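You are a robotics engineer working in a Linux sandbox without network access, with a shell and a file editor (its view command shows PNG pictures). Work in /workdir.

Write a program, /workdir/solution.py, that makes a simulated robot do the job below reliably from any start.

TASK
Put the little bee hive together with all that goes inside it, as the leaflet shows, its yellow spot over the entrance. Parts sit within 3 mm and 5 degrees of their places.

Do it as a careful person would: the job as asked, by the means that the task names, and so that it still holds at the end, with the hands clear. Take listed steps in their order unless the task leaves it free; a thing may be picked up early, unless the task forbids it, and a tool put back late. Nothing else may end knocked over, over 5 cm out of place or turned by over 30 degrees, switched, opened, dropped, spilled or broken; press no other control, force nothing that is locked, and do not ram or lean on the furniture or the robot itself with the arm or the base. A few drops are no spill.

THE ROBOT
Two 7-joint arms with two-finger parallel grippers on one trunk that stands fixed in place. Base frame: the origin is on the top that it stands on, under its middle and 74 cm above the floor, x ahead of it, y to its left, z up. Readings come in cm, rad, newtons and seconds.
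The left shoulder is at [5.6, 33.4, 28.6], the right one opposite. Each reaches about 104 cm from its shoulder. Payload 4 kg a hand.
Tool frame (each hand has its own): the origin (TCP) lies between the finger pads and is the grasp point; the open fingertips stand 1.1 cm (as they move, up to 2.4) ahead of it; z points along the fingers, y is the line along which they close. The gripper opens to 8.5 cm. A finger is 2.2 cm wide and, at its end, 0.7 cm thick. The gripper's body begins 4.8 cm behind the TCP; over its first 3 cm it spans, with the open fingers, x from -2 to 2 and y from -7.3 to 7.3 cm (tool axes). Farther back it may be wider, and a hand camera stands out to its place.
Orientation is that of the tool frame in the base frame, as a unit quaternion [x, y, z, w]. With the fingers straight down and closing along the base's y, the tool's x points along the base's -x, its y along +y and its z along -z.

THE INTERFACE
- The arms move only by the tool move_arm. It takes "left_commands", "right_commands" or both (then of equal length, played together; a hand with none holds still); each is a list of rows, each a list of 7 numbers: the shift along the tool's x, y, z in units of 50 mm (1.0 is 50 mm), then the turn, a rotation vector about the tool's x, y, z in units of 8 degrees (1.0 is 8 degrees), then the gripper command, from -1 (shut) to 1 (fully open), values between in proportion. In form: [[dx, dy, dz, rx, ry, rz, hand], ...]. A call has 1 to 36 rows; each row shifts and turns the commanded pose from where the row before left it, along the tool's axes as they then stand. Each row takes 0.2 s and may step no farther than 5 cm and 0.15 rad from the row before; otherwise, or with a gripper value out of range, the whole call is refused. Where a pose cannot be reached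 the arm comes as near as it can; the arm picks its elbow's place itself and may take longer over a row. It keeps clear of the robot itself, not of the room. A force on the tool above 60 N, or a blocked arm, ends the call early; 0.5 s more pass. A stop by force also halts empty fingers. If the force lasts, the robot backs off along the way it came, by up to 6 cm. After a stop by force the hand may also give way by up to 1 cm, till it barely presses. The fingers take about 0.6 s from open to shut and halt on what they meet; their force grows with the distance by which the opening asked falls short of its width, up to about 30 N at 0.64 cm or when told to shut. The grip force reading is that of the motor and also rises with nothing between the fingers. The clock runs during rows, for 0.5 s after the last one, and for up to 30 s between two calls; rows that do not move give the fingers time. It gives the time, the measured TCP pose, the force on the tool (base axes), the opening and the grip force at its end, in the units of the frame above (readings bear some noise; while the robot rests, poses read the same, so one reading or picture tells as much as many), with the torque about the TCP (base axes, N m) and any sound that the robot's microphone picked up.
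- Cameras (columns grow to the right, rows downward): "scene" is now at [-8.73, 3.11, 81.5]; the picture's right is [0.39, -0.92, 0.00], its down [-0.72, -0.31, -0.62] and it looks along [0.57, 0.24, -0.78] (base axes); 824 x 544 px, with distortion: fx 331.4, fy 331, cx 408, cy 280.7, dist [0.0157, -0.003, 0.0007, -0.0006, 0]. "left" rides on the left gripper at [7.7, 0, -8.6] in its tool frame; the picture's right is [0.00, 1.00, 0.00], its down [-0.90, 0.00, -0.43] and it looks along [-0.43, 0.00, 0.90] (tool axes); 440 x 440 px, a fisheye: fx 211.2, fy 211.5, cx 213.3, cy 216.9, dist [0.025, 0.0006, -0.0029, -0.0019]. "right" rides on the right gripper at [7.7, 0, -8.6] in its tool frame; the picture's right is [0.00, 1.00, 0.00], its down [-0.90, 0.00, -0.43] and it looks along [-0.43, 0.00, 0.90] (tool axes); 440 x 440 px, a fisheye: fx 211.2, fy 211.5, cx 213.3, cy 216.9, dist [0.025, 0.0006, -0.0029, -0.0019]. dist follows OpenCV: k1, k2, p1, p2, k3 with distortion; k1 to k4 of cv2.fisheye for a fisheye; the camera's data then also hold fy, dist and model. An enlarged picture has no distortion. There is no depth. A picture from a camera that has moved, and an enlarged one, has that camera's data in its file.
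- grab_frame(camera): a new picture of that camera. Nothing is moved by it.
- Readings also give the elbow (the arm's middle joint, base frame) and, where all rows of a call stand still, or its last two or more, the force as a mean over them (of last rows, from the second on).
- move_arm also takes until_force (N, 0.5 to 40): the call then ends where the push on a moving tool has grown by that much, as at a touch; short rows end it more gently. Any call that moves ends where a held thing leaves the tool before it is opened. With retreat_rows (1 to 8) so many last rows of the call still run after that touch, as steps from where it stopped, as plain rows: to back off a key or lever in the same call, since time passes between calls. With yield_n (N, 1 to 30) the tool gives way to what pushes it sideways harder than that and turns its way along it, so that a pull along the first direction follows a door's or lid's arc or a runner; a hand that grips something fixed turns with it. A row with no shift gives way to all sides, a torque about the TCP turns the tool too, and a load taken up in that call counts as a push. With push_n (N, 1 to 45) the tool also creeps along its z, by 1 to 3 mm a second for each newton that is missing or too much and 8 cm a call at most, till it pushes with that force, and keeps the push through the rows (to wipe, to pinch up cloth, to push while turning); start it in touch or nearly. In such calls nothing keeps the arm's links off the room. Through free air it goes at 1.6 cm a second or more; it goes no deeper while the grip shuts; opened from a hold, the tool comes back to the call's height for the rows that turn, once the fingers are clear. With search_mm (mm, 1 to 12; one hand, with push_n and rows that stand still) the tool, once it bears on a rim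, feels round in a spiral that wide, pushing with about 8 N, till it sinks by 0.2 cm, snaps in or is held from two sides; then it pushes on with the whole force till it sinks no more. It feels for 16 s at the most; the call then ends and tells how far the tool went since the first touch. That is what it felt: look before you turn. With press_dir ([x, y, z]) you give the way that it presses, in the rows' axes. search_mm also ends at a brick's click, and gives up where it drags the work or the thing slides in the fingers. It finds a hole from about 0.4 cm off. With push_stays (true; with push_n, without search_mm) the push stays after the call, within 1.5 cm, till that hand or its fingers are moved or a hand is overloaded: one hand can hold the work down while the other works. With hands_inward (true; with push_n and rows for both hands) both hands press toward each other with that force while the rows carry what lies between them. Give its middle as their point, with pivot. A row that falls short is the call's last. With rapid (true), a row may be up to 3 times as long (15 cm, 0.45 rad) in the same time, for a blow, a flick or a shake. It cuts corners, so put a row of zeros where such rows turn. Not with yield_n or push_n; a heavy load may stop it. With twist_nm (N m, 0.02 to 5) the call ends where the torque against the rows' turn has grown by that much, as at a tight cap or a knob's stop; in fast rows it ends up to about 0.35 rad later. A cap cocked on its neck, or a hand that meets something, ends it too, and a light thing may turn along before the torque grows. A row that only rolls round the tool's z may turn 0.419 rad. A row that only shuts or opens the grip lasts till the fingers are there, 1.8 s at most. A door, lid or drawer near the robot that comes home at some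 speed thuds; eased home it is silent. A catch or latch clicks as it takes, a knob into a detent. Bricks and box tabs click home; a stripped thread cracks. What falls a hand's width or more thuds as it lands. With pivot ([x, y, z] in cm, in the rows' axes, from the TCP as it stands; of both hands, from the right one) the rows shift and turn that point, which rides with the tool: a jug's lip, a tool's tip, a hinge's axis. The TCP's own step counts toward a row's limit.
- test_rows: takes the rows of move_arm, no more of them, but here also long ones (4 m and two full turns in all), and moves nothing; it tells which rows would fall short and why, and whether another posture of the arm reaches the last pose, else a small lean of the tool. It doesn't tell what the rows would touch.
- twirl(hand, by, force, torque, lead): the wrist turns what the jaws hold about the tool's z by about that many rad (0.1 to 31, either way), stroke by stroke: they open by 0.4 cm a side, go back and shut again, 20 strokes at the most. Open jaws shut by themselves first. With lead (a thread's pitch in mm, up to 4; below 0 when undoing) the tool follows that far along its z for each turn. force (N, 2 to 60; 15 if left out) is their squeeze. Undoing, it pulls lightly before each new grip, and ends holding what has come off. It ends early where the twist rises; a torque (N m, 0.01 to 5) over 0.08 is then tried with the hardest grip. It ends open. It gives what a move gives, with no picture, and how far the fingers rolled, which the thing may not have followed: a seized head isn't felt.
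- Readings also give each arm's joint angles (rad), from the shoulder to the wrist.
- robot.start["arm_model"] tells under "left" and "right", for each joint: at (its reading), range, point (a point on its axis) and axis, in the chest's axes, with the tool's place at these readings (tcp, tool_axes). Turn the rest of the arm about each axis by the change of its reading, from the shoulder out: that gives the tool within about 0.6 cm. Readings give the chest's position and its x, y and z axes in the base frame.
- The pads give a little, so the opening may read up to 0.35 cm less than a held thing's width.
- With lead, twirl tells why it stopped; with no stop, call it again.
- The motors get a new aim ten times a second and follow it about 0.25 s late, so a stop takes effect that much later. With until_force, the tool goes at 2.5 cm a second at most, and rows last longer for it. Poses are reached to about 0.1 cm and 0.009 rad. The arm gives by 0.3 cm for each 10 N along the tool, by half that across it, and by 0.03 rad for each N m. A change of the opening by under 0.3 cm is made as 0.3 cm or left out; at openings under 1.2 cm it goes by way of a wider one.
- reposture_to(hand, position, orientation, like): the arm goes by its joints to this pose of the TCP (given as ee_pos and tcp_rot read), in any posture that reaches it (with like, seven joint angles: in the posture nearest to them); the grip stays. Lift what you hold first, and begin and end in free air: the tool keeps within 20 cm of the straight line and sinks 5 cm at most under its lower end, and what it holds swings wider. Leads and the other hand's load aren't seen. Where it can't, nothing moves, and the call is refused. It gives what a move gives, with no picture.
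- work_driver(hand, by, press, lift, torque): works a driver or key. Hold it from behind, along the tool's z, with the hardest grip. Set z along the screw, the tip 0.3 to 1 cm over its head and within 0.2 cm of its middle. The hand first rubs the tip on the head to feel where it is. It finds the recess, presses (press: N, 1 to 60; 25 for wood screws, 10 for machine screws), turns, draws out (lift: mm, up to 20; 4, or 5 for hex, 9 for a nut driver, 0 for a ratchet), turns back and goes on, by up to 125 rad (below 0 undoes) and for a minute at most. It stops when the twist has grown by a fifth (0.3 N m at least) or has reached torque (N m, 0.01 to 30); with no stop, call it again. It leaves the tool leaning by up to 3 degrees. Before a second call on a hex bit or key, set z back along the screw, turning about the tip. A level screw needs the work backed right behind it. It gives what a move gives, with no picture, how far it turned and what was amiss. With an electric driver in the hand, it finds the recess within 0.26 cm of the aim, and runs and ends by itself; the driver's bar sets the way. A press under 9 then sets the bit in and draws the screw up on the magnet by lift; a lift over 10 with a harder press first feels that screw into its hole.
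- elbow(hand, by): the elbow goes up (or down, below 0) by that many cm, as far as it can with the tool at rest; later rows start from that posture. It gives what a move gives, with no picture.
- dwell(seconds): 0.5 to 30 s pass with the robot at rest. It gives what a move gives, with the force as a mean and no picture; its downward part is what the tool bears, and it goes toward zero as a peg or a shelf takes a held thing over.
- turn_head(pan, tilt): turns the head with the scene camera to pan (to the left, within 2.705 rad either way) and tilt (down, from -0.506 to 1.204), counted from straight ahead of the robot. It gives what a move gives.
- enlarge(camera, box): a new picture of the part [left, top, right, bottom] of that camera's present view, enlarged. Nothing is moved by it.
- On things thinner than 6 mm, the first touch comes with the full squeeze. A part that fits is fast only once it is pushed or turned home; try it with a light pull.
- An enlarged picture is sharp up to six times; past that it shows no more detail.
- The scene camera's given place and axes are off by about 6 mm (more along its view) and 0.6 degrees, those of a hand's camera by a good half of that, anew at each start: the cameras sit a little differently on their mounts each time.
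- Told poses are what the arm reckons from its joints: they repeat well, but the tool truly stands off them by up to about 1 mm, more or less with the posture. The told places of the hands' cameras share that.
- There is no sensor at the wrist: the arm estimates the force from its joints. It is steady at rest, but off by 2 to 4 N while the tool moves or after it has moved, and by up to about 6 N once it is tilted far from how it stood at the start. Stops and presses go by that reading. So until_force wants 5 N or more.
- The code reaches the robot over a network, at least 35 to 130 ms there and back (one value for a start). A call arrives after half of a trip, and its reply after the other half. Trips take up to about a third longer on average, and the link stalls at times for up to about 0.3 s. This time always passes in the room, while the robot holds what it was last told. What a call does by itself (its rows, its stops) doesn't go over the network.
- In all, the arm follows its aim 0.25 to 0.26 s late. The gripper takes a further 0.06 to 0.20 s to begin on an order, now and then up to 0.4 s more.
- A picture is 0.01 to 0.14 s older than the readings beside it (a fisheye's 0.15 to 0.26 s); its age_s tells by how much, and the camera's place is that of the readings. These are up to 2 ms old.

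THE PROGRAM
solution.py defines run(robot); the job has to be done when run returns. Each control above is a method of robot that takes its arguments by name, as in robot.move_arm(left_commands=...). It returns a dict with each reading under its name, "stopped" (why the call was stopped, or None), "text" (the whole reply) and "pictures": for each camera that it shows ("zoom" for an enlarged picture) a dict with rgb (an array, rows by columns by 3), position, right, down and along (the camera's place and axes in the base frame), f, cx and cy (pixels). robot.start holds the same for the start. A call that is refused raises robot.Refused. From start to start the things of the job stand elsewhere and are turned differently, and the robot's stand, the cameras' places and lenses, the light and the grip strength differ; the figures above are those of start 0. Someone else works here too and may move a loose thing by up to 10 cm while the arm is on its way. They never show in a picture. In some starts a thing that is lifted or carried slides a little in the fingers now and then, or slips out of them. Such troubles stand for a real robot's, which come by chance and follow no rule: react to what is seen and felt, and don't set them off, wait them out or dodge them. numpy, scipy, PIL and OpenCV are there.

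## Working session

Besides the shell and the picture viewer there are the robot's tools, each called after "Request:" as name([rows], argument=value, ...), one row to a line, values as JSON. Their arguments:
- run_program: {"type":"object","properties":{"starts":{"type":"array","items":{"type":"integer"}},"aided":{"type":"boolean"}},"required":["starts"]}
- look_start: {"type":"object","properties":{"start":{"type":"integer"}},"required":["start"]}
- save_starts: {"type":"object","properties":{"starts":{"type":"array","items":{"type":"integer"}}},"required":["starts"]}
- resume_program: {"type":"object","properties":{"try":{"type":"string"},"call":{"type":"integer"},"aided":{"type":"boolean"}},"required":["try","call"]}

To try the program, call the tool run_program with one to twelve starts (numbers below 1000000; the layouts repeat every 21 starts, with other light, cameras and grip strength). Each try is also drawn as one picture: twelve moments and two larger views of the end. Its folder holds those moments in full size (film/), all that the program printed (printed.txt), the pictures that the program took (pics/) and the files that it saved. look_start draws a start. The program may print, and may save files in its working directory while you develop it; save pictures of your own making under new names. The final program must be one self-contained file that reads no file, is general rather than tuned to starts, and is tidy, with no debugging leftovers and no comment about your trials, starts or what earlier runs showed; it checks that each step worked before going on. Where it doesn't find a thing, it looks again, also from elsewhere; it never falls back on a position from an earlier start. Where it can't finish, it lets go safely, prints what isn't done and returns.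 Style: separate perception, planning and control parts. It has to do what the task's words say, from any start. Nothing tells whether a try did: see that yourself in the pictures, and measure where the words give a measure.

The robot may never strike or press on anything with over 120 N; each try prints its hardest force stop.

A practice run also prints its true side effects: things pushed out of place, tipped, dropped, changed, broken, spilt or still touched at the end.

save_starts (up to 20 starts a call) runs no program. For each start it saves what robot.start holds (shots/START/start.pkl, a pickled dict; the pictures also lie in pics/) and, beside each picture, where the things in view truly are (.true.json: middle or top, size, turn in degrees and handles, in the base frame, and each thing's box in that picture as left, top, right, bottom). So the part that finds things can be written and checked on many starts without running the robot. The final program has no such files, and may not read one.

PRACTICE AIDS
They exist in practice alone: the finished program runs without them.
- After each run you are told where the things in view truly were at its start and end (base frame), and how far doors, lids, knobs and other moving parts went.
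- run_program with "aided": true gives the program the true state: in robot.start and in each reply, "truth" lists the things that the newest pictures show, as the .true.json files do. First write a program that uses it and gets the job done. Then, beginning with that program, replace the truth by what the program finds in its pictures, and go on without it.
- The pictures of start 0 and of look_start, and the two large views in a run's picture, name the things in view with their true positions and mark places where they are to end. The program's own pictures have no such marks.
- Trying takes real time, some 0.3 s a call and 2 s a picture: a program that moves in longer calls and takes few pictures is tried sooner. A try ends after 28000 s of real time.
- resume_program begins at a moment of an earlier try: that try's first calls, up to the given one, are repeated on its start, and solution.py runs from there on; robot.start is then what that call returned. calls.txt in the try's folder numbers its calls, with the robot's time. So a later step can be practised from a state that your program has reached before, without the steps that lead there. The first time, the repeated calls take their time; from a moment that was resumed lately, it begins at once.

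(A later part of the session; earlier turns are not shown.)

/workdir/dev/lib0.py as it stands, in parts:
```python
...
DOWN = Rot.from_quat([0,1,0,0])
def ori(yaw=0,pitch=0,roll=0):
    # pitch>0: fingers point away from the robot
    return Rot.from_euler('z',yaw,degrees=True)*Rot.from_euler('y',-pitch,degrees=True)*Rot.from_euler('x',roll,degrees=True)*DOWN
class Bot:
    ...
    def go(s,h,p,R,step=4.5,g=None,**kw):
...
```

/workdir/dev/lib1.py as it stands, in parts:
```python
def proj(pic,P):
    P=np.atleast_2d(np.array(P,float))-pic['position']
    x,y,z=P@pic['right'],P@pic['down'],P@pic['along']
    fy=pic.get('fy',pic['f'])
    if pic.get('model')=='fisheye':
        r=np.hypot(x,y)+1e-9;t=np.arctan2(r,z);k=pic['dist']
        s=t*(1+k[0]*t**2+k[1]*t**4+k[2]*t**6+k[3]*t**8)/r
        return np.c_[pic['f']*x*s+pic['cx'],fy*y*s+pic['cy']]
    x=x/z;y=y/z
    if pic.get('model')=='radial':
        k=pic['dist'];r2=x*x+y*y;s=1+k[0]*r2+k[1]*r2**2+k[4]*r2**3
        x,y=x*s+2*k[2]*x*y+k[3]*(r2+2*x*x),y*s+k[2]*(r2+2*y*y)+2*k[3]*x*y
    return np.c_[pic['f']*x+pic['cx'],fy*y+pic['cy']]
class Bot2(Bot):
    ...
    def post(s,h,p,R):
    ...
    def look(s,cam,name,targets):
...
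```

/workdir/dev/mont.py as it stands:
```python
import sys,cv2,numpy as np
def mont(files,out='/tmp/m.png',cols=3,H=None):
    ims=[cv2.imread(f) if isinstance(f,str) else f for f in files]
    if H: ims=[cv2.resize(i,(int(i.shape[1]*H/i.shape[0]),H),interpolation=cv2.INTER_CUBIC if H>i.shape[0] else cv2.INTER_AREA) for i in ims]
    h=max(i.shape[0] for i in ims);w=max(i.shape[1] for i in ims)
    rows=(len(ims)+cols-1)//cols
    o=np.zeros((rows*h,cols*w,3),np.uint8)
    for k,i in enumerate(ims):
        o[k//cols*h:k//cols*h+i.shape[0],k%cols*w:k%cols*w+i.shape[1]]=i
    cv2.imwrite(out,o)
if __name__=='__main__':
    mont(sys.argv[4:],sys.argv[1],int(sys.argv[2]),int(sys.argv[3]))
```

```bash
cd /workdir/runs/004_start0; ls *.png | tr '\n' ' '; python3 ../../dev/mont.py /tmp/m.png 4 0 lg_02.png lg_12.png lg_22.png lg_32.png lg_01.png lg_11.png lg_21.png lg_31.png lf_00.png lf_10.png lf_20.png lf_30.png
```

```text
bo.png bo_a.png bo_b.png bo_c.png bo_d.png bo_e.png bp.png bp_a.png bp_b.png bp_c.png bp_d.png bp_e.png bp_fr.png bq.png bq_a.png bq_ex.png bq_fr.png cr.png cr_crown.png cr_feed.png cr_roof.png fe.png fe_crown.png fe_feed.png film.png fl.png fl_a.png fl_b.png fl_c.png fl_d.png fl_e.png lf.png lf_00.png lf_01.png lf_10.png lf_11.png lf_20.png lf_21.png lf_30.png lf_31.png lg.png lg_01.png lg_02.png lg_11.png lg_12.png lg_21.png lg_22.png lg_31.png lg_32.png ro.png ro_roof.png sc.png sc_blk.png sc_body.png sc_crown.png sc_feed.png sc_floor.png sc_fr.png sc_plug.png sc_roof.png sd.png sd_a.png sd_fr.png se.png se_a.png se_fr.png sm.png sm_blk.png sm_cork.png sm_feed.png sm_plug.png 
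```

View /tmp/m.png

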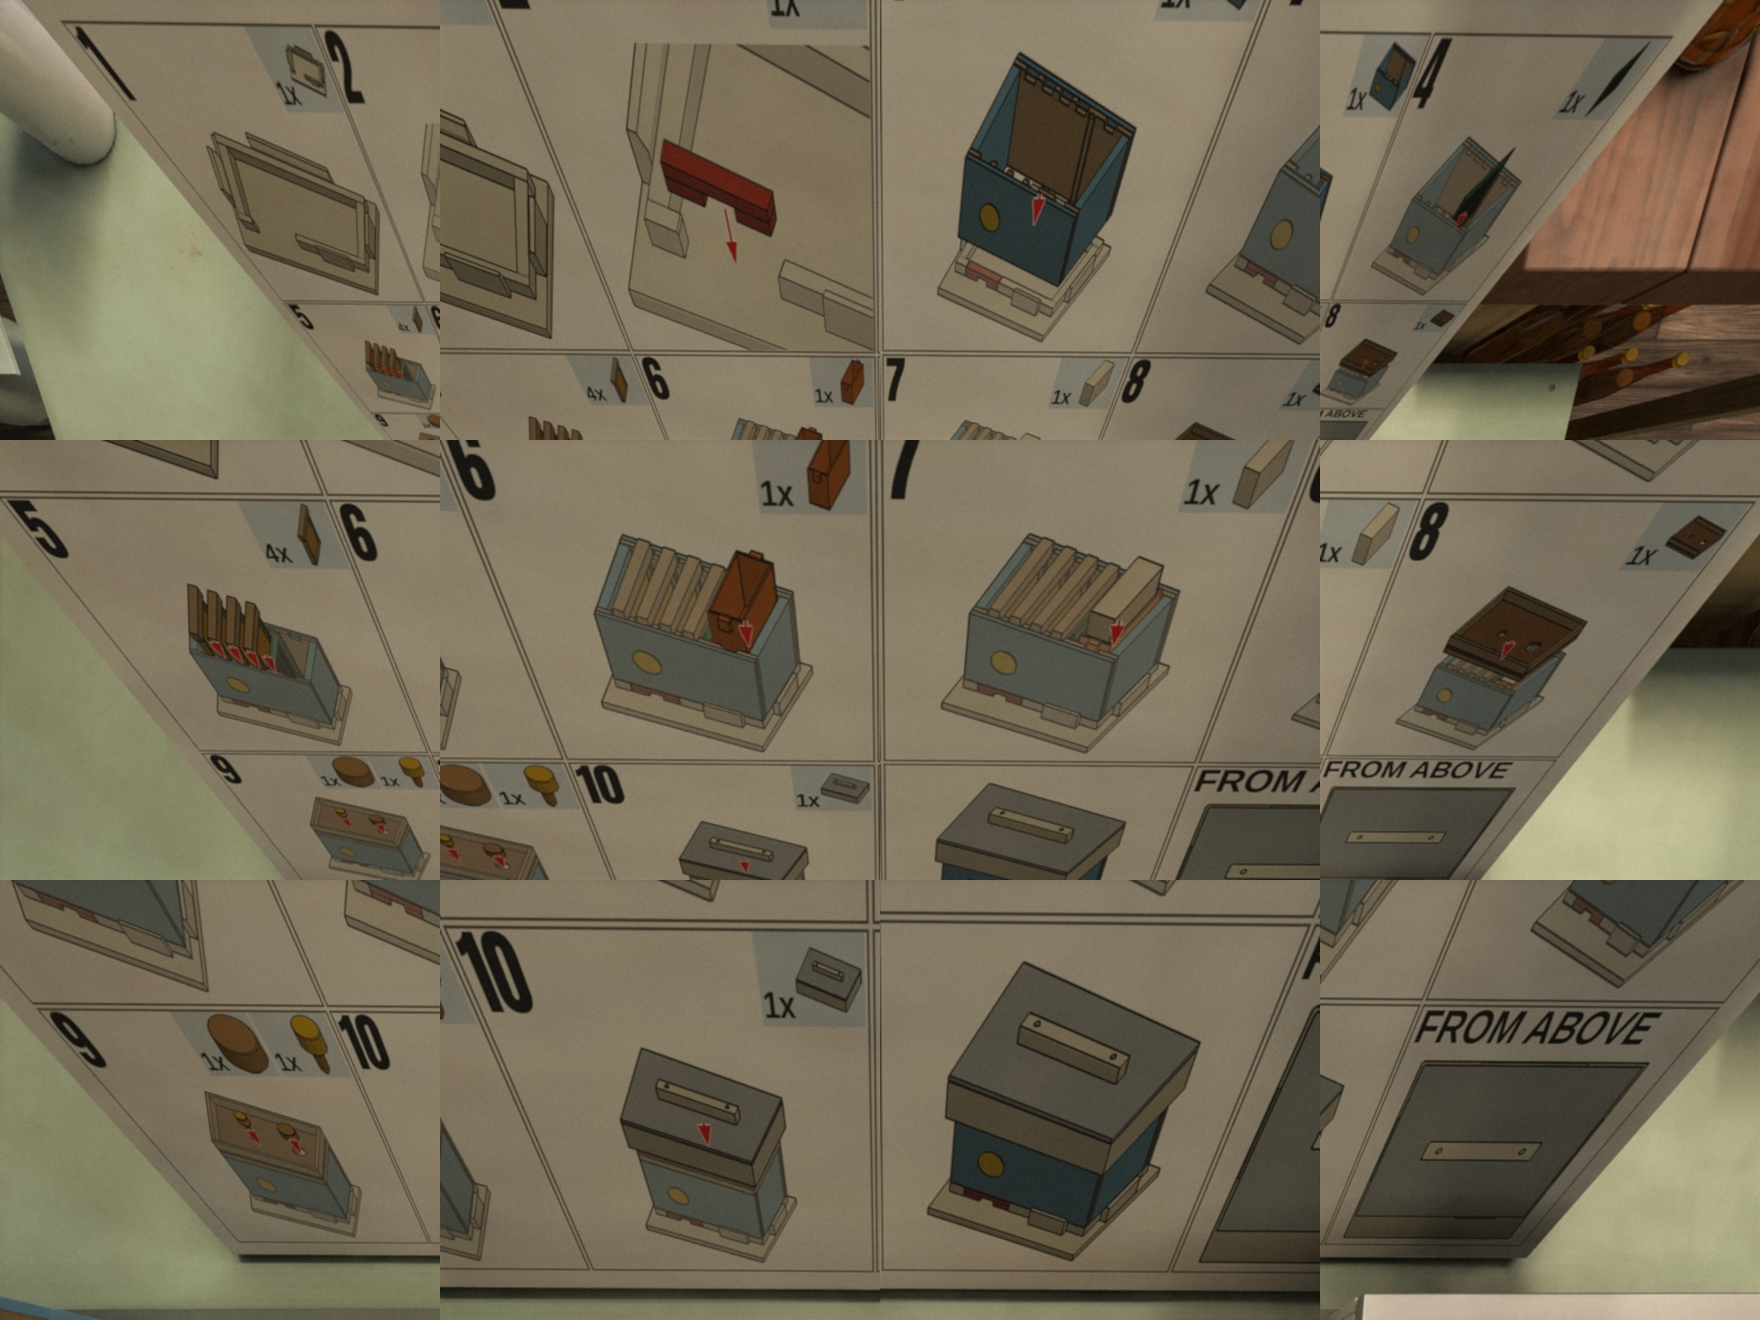

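```bash
cd /workdir/runs/004_start0; python3 ../../dev/mont.py /tmp/m.png 4 0 fl_a.png fl_b.png fl_c.png bo_a.png bo_b.png bo_c.png bp_a.png bp_d.png bq_fr.png se_fr.png se_a.png sm_plug.png
```

```text
(no output)
```

View /tmp/m.png

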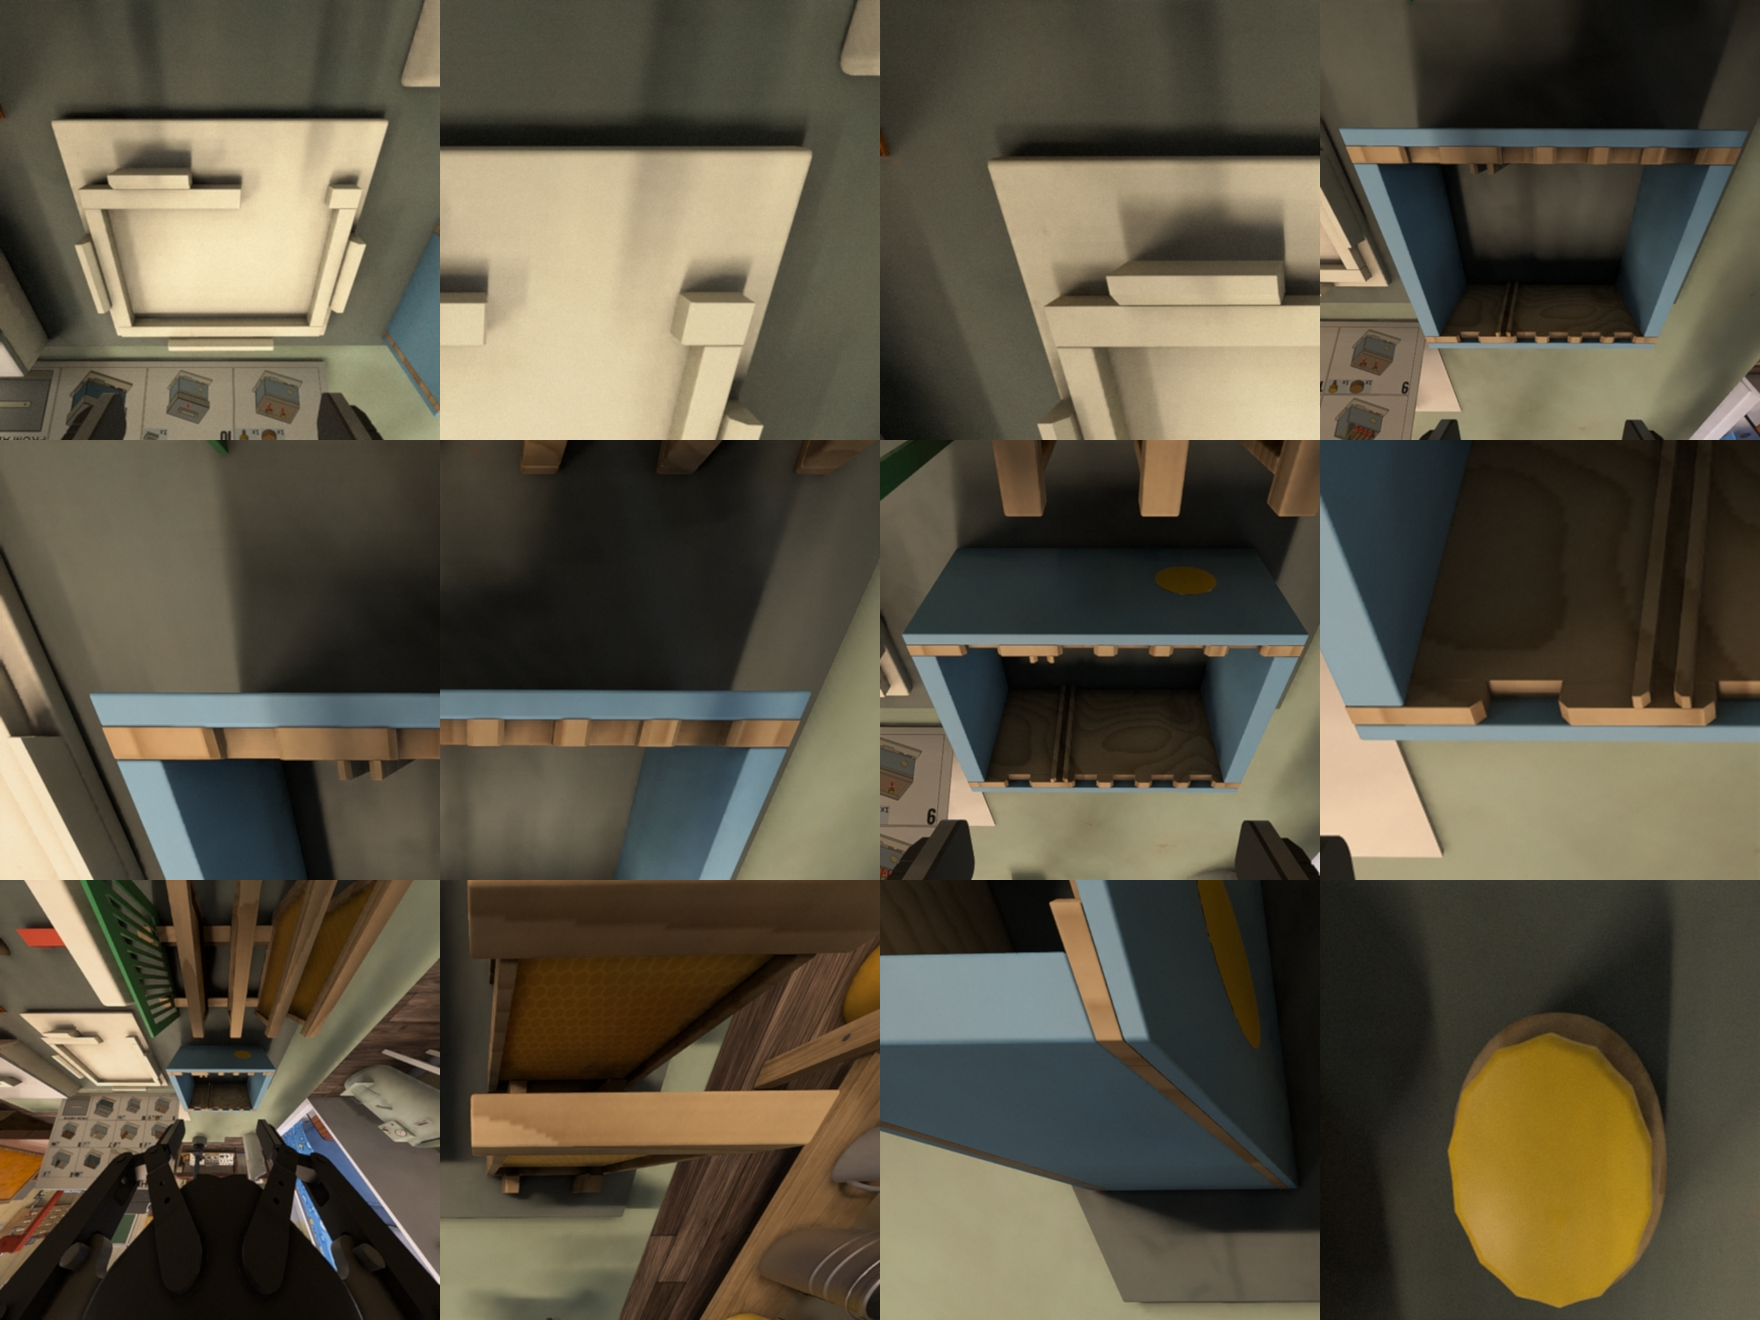

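```bash
cd /workdir/dev; python3 - <<'EOF'
s=open('lib0.py').read()
s=s.replace("Rot.from_euler('z',yaw,degrees=True)*Rot.from_euler('y',-pitch,degrees=True)*Rot.from_euler('x',roll,degrees=True)*DOWN","Rot.from_euler('y',-pitch,degrees=True)*Rot.from_euler('x',roll,degrees=True)*Rot.from_euler('z',yaw,degrees=True)*DOWN")
open('lib0.py','w').write(s)
EOF
cat > e3.py <<'EOF'
def run(robot):
    b=Bot2(robot)
    FL={'floor':([58.25,13,3],[19,23,3])}
    BO={'body':([54.5,-14,6],[13,19,10])}
    FE={'feed':([72,29,4.7],[12,5,8])}
    CR={'crown':([72,45,3],[14,20,4])}
    RO={'roof':([55,42,4.5],[15,21,8])}
    SM={'blk':([74.5,8.5,1.6],[3,8,3]),'pc':([74.5,19.6,3],[4,10,5])}
    FO={'fond':([73,0.5,4.3],[10,4,8])}
    EX={'ex':([71.5,-6,7],[11,3,12])}
    def FR(y): return {f'fr{-y}':([71.5,y,6],[13,3,11])}
    b.go('left',[52,22,38],ori(0,0))
    b.post('left',[56,22,36],ori(0,10))
    b.go('left',[60,13,20],ori(0,0)); b.look('left','a',FL|SM|FO|FE)
    b.go('left',[70,14,12],ori(0,25)); b.look('left','b',SM|FO|FE|EX)
    b.go('left',[70,36,18],ori(0,20)); b.look('left','c',FE|CR)
    b.go('left',[56,42,24],ori(0,0)); b.look('left','d',RO|CR)
    b.go('left',[58,30,24],ori(90,0)); b.look('left','e',RO|CR|FL|FE)
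    b.go('left',[58,22,20],ori(90,0)); b.look('left','e2',RO|CR|FL|FE|SM)
    b.go('left',[58,22,26],ori(180,20)); b.look('left','f',FL|SM|FE)
    b.go('left',[58,13,16],ori(180,20)); b.look('left','g',FL|{'f1':([64,8,3],[8,10,3]),'f2':([64,19,3],[8,10,3]),'f3':([53,8,3],[8,10,3]),'f4':([53,19,3],[8,10,3])})
    b.go('left',[72,18,14],ori(180,25)); b.look('left','h',SM|FE|FL)
    b.go('left',[72,29,20],ori(180,25)); b.look('left','i',FE|CR|SM)
    b.go('left',[72,45,20],ori(180,25)); b.look('left','j',FE|CR|RO)
    b.go('left',[62,45,26],ori(180,15)); b.look('left','k',CR|RO)
    b.go('left',[62,55,26],ori(270,0,0))
    b.go('left',[66,62,16],ori(270,15,-30)); b.look('left','l',CR|RO)
    b.go('left',[62,55,26],ori(270,0,0))
    b.go('left',[66,14,20],ori(270,15,-20)); b.look('left','m',FO|EX|BO)
    b.go('left',[62,55,30],ori(270,0,0))
    b.go('right',[46,-40,32],ori(0,0))
    b.post('right',[50,-30,32],ori(180,10))
    b.go('right',[53,-14,22],ori(180,20))
    T={'b1':([60,-9,10],[4,8,3]),'b2':([60,-18,10],[4,10,3]),'b3':([49,-9,10],[4,8,3]),'b4':([49,-18,10],[4,10,3])}
    b.look('right','n',BO|T)
    b.go('right',[70,-14,24],ori(180,30)); b.look('right','o',BO|FR(-16)|FR(-11)|EX|FO)
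    b.go('right',[60,-14,26],ori(90,10)); b.look('right','p',BO|T|FL)
    b.go('right',[60,-14,22],ori(5,10)); b.look('right','q',BO|T|FR(-16)|FR(-11)|EX|FO)
    b.go('right',[60,-30,26],ori(90,10))
    b.go('right',[68,-38,20],ori(90,10,30)); b.look('right','r',BO|FR(-26))
    b.go('right',[68,-38,10],ori(90,10,40)); b.look('right','s',BO|FR(-26))
    b.go('right',[60,-38,26],ori(90,10))
    b.go('right',[42,-16,24],ori(5,10))
    b.go('right',[42,-16,14],ori(5,30)); b.look('right','t',BO|FL)
    b.go('right',[42,-30,28],ori(5,10))
EOF
cat lib0.py kin0.py lib1.py e3.py > ../solution.py
```

```text
(no output)
```

Request:
run_program(starts=[0], aided=true)

```text
start 0: the program ran to its end; ended at 83 s after 135 calls; force stops 0; side effects: none; picture: runs/005_start0/film.png
truly, at the start (base frame, cm): entrance block middle [74.5, 8.5, 1.6], turned 90.0 degrees; hive body middle [54.5, -14.0, 5.9], turned 90.0 degrees; wax frame middle [71.5, -26.0, 6.0], turned 90.0 degrees; wax frame middle [71.5, -21.0, 6.0], turned 90.0 degrees; wax frame middle [71.5, -16.0, 6.0], turned 90.0 degrees; wax frame middle [71.5, -11.0, 6.0], turned 90.0 degrees; queen excluder middle [71.5, -6.0, 7.0], turned 90.0 degrees; frame feeder middle [72.0, 29.0, 4.7], turned 90.0 degrees; fondant block middle [73.0, 0.5, 4.3], turned 90.0 degrees; crown board middle [72.0, 45.0, 2.8], turned 90.0 degrees; queen cell plug middle [74.5, 17.0, 3.0], turned 90.0 degrees; feed hole cork middle [74.5, 22.2, 2.0], turned 90.0 degrees; hive roof middle [55.0, 42.0, 4.5], turned 90.0 degrees; hive leaflet middle [34.7, 21.7, 13.3], turned 90.0 degrees; hive floor middle [58.2, 13.0, 2.7], turned 90.0 degrees; hive board middle [63.0, 13.0, 1.8], turned 90.0 degrees
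truly, at the end (base frame, cm): entrance block middle [74.5, 8.5, 1.6], turned 90.0 degrees; hive body middle [54.5, -14.0, 5.9], turned 90.0 degrees; wax frame middle [71.5, -26.0, 6.0], turned 90.0 degrees; wax frame middle [71.5, -21.0, 6.0], turned 90.0 degrees; wax frame middle [71.5, -16.0, 6.0], turned 90.0 degrees; wax frame middle [71.5, -11.0, 6.0], turned 90.0 degrees; queen excluder middle [71.5, -6.0, 7.0], turned 90.0 degrees; frame feeder middle [72.0, 29.0, 4.7], turned 90.0 degrees; fondant block middle [73.0, 0.5, 4.3], turned 90.0 degrees; crown board middle [72.0, 45.0, 2.8], turned 90.0 degrees; queen cell plug middle [74.5, 17.0, 3.0], turned 90.0 degrees; feed hole cork middle [74.5, 22.2, 2.0], turned 90.0 degrees; hive roof middle [55.0, 42.0, 4.5], turned 90.0 degrees
 -0.9] w 8.51 None [-0.35  0.49 -0.16  1.41  0.02  0.99  0.21]
go left [62 55 26] -> [62.04 54.99 25.98] aerr 0.005 F [0.3, -0.8, -0.7] w 8.51 None [-0.28  0.76  0.25  0.89 -0.18  1.51 -1.1 ]
go left [66 62 16] -> [65.93 62.   16.1 ] aerr 0.006 F [0.2, -1.9, 1.5] w 8.51 None [-0.7   1.13  0.    0.59 -0.55  1.59 -0.77]
go left [62 55 26] -> [61.99 55.07 26.01] aerr 0.005 F [-0.1, 0.6, -1.4] w 8.51 None [-0.28  0.76  0.26  0.9  -0.18  1.51 -1.09]
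go left [66 14 20] -> [66.18 14.1  20.04] aerr 0.002 F [-1.2, -1.5, 0.8] w 8.51 None [ 0.19  0.64  0.06  1.4  -0.47  0.84 -1.4 ]
go left [62 55 30] -> [61.95 54.82 30.08] aerr 0.005 F [-0.7, -1.0, -1.4] w 8.51 None [-0.28  0.75  0.26  0.77 -0.17  1.63 -1.12]
go right [ 46 -40  32] -> [ 46.02 -39.97  32.01] aerr 0.002 F [-0.7, -1.0, 0.2] w 8.51 None [ 0.15  0.24  0.42  1.56 -0.1   1.36 -2.86]
post right [ 50. -30.  32.] [ 0.3   0.19  0.27  1.62 -0.05  1.16 -0.02] 0.00 0.000
  -> [50.01, -30.04, 32.01] [0.236, 0.192, 0.197, 1.618, -0.03, 1.159, -0.033] None
go right [ 53 -14  22] -> [ 53.   -13.92  22.06] aerr 0.007 F [0.9, -1.3, 0.8] w 8.51 None [ 0.63  0.36  0.21  1.78  0.12  0.7  -0.53]
go right [ 70 -14  24] -> [ 70.09 -13.98  24.03] aerr 0.004 F [0.1, -2.0, 0.2] w 8.51 None [ 0.49  0.59  0.2   1.4   0.1   0.66 -0.41]
go right [ 60 -14  26] -> [ 59.86 -13.97  26.08] aerr 0.007 F [0.5, -0.4, 0.4] w 8.51 None [ 0.68  0.57  0.55  1.31 -0.27  1.16 -1.72]
go right [ 60 -14  22] -> [ 60.07 -13.97  21.85] aerr 0.005 F [0.7, -2.5, 0.4] w 8.51 None [ 0.85  0.69  0.88  1.38 -0.54  1.14 -3.  ]
go right [ 60 -30  26] -> [ 59.98 -29.99  26.04] aerr 0.004 F [1.2, -0.7, 0.0] w 8.51 None [ 0.39  0.49  0.52  1.44 -0.28  1.11 -1.4 ]
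go right [ 68 -38  20] -> [ 68.   -38.03  19.98] aerr 0.005 F [1.4, -1.3, 0.2] w 8.51 None [-0.22  0.84  0.27  1.08 -0.76  1.38 -0.91]
go right [ 68 -38  10] -> [ 67.99 -38.06   9.98] aerr 0.008 F [1.3, -0.7, 0.9] w 8.51 None [-0.33  1.04  0.19  1.09 -0.89  1.36 -0.71]
go right [ 60 -38  26] -> [ 60.06 -37.8   26.05] aerr 0.003 F [-0.4, -1.8, 0.4] w 8.51 None [ 0.25  0.5   0.56  1.43 -0.33  1.12 -1.22]
go right [ 42 -16  24] -> [ 41.9  -15.99  24.01] aerr 0.006 F [0.1, -2.7, -0.1] w 8.51 None [ 1.55  0.43  1.43  1.93 -0.47  1.01 -3.  ]
go right [ 42 -16  14] -> [ 42.01 -16.03  14.02] aerr 0.006 F [1.3, -2.4, -0.6] w 8.51 None [ 1.5   0.45  1.09  2.4  -1.22  0.14 -2.42]
go right [ 42 -30  28] -> [ 41.97 -30.03  27.98] aerr 0.006 F [-1.1, -0.4, 0.1] w 8.51 None [ 1.45  0.34  1.75  1.96 -0.43  1.11 -2.61]
```

```bash
cd /workdir/runs/005_start0; python3 ../../dev/mont.py /tmp/m.png 4 0 b_blk.png b_pc.png b_feed.png i_feed.png e2_feed.png j_crown.png l_crown.png l_roof.png m_ex.png m_fond.png s_fr26.png r_fr26.png
```

```text
(no output)
```

View /tmp/m.png

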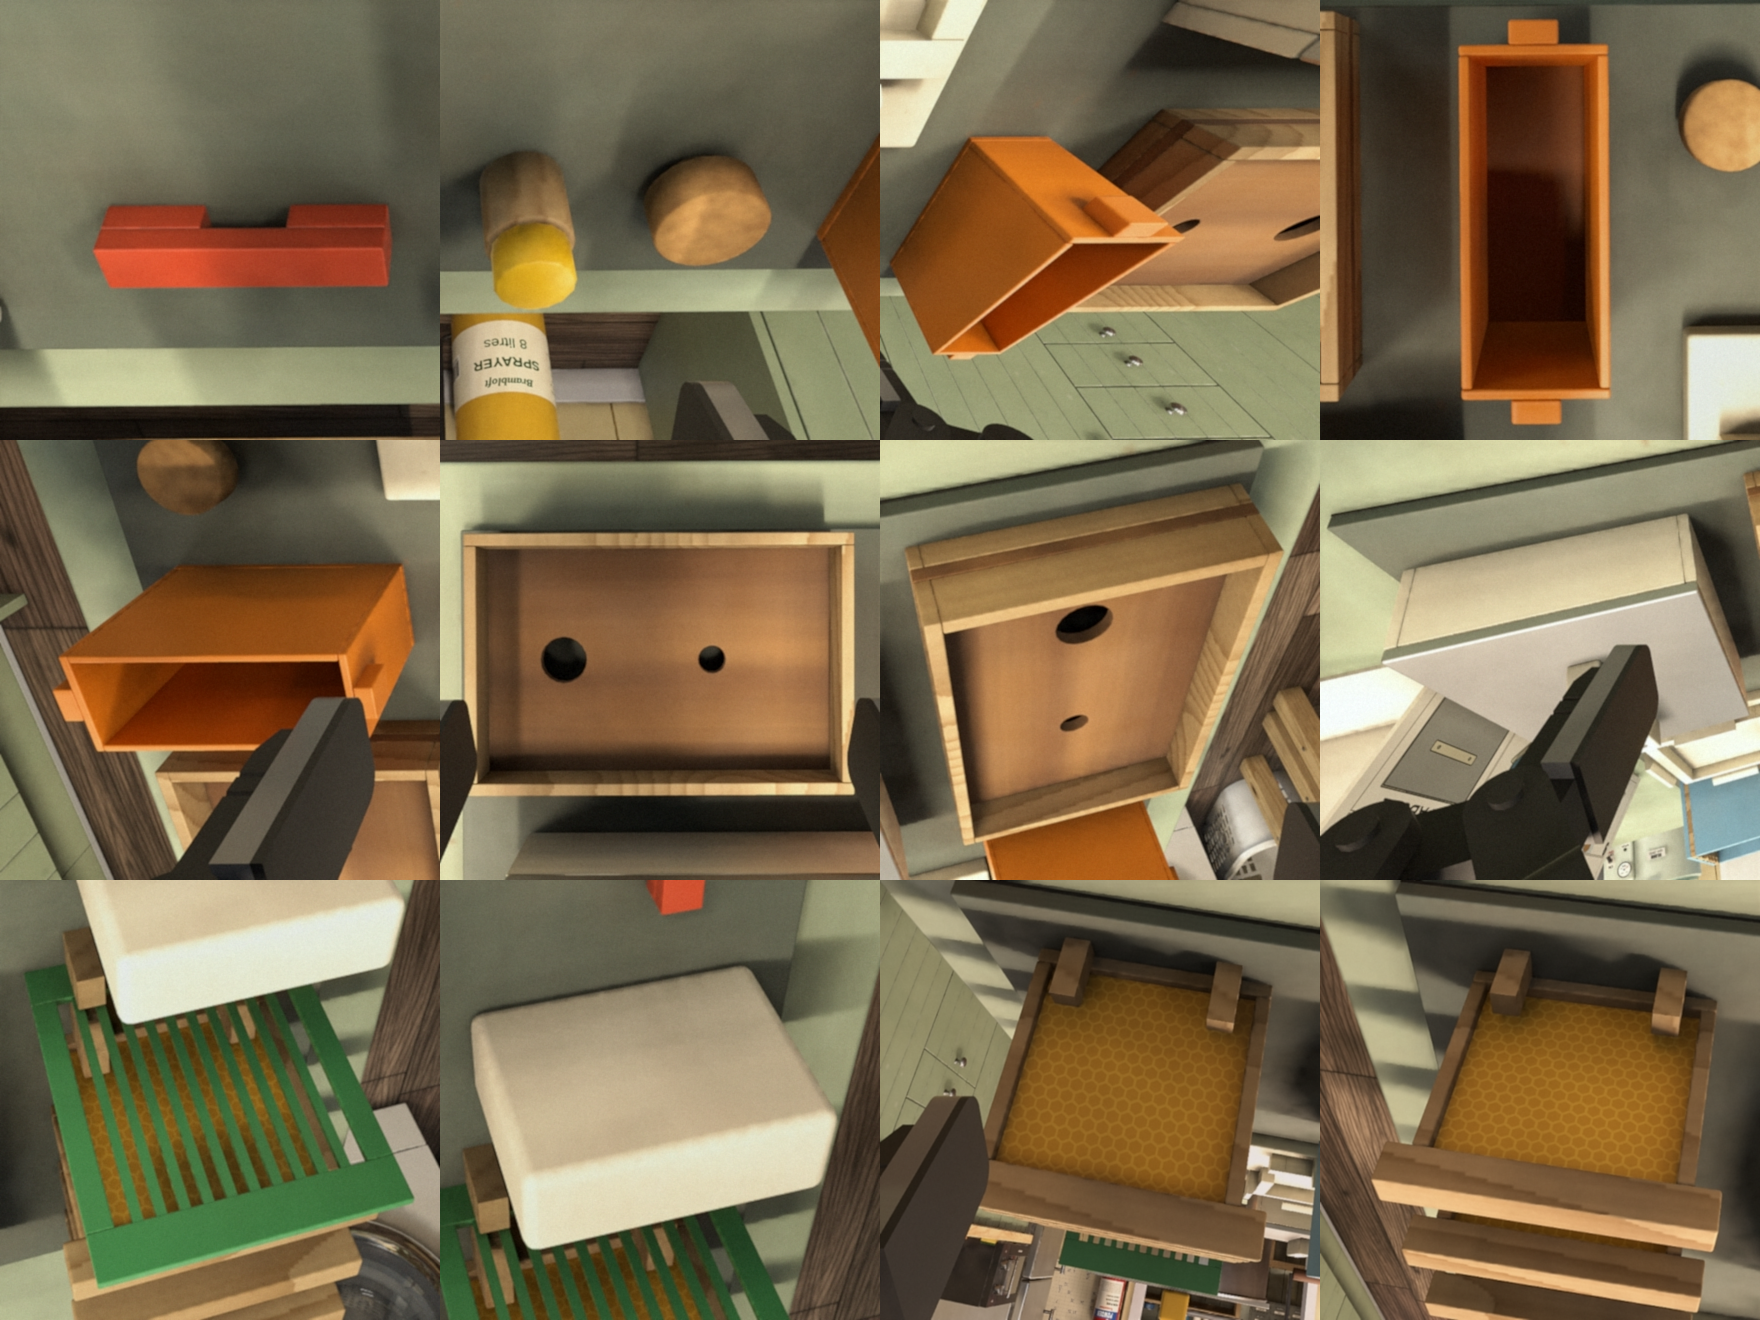

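```bash
cd /workdir/dev; cat > geo.py <<'EOF'
import numpy as np, cv2, pickle, glob, os
from scipy.spatial import ConvexHull
from scipy.spatial.transform import Rotation as Rot

def pose(p=(0,0,0),R=None):
    T=np.eye(4);T[:3,3]=p
    if R is not None: T[:3,:3]=R.as_matrix() if isinstance(R,Rot) else R
    return T
def twist(v):
    return pose(v[:3],cv2.Rodrigues(np.asarray(v[3:6],float))[0])
def inv(T):
    return pose(-T[:3,:3].T@T[:3,3],T[:3,:3].T)
def apply(T,P):
    return P@T[:3,:3].T+T[:3,3]

class View:
    def __init__(s,pic,cam=None):
        s.rgb=pic['rgb'];s.cam=cam
        R=Rot.from_matrix(np.c_[pic['right'],pic['down'],pic['along']]).as_matrix()
        s.told=pose(pic['position'],R);s.T=s.told
        s.f=np.array([pic['f'],pic.get('fy',pic['f'])]);s.c=np.array([pic['cx'],pic['cy']])
        s.model=pic.get('model');s.k=pic.get('dist')
    def pixels(s,P):
        x,y,z=P[...,0],P[...,1],P[...,2];k=s.k
        if s.model=='fisheye':
            r=np.hypot(x,y)+1e-9;t=np.arctan2(r,z);t2=t*t
            g=t*(1+t2*(k[0]+t2*(k[1]+t2*(k[2]+t2*k[3]))))/r
            g=np.where(t>1.3,1e3,g)
            x,y=x*g,y*g
        else:
            z=np.maximum(z,1e-3);x,y=x/z,y/z
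            if s.model=='radial':
                r2=np.minimum(x*x+y*y,4);g=1+k[0]*r2+k[1]*r2**2+k[4]*r2**3
                x,y=x*g+2*k[2]*x*y+k[3]*(r2+2*x*x),y*g+k[2]*(r2+2*y*y)+2*k[3]*x*y
        return np.stack([x,y],-1)*s.f+s.c
    def project(s,P): return s.pixels(apply(inv(s.T),np.asarray(P,float)))
    def rays(s,uv):
        m=(np.asarray(uv,float)-s.c)/s.f;k=s.k
        if s.model=='fisheye':
            r=np.linalg.norm(m,axis=-1,keepdims=True)+1e-9;t=r.copy()
            for _ in range(5):
                t2=np.minimum(t*t,2.2);t=r/(1+t2*(k[0]+t2*(k[1]+t2*(k[2]+t2*k[3]))))
            d=np.concatenate([m/r*np.sin(t),np.cos(t)],-1)
        else:
            d=np.concatenate([m,np.ones_like(m[...,:1])],-1)
            if s.model=='radial':
                for _ in range(4): d[...,:2]+=(uv-s.pixels(d))/s.f
            d/=np.linalg.norm(d,axis=-1,keepdims=True)
        return d@s.T[:3,:3].T

def sample(img,uv):
    uv=np.asarray(uv,np.float32);sh=uv.shape[:-1];n=int(np.prod(sh));w=1024
    buf=np.zeros(((n+w-1)//w*w,2),np.float32);buf[:n]=uv.reshape(-1,2)
    out=cv2.remap(img,buf.reshape(-1,w,2),None,cv2.INTER_LINEAR,borderMode=cv2.BORDER_REPLICATE)
    return out.reshape((-1,)+img.shape[2:])[:n].reshape(sh+img.shape[2:])

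def load(name,run='005'):
    f=glob.glob(f'/workdir/runs/{run}_*/{name}.pkl')[0]
    pic=pickle.load(open(f,'rb'));v=View(pic);v.name=run+name
    p=pic['position'];r=pic['reading']
    v.cam='scene' if p[2]>70 else min(('left','right'),key=lambda h:np.linalg.norm(p-r[h+'_ee_pos']))
    v.reading=r
    return v
def ortho(v,o,a,b,ra,rb,scale=50):
    o,a,b=[np.array(q,float) for q in(o,a,b)]
    A,B=np.meshgrid(np.arange(ra[0],ra[1],1/scale),np.arange(rb[1],rb[0],-1/scale))
    im=sample(v.rgb,v.project(o+A[...,None]*a+B[...,None]*b))[...,::-1].copy()
    for t in range(int(np.ceil(ra[0])),int(ra[1])+1):
        u=int((t-ra[0])*scale);cv2.putText(im,str(t),(u-5,14),0,.42,(255,0,255),1)
        for q in range(int(np.ceil(rb[0])),int(rb[1])+1):
            w=int((rb[1]-q)*scale);cv2.drawMarker(im,(u,w),(255,0,255),cv2.MARKER_CROSS,5)
    for q in range(int(np.ceil(rb[0])),int(rb[1])+1): cv2.putText(im,str(q),(2,int((rb[1]-q)*scale)+4),0,.42,(255,0,255),1)
    return im
EOF
cat > o1.py <<'EOF'
from geo import *
from mont import mont
ims=[ortho(load('n_body'),[54.5,-14,10.9],[0,1,0],[1,0,0],(-10.5,10.5),(-7.5,7.5),40),
ortho(load('g_floor'),[58.25,13,3.1],[0,1,0],[1,0,0],(-11,11),(-9.5,9.5),38),
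ortho(load('j_crown'),[72,45,2.6],[0,1,0],[1,0,0],(-10.5,10.5),(-7.5,7.5),40),
ortho(load('d_roof'),[55,42,8.1],[0,1,0],[1,0,0],(-11,11),(-7.5,7.5),38),
]
mont(ims,cols=2)
EOF
python3 o1.py
```

```text
(no output)
```

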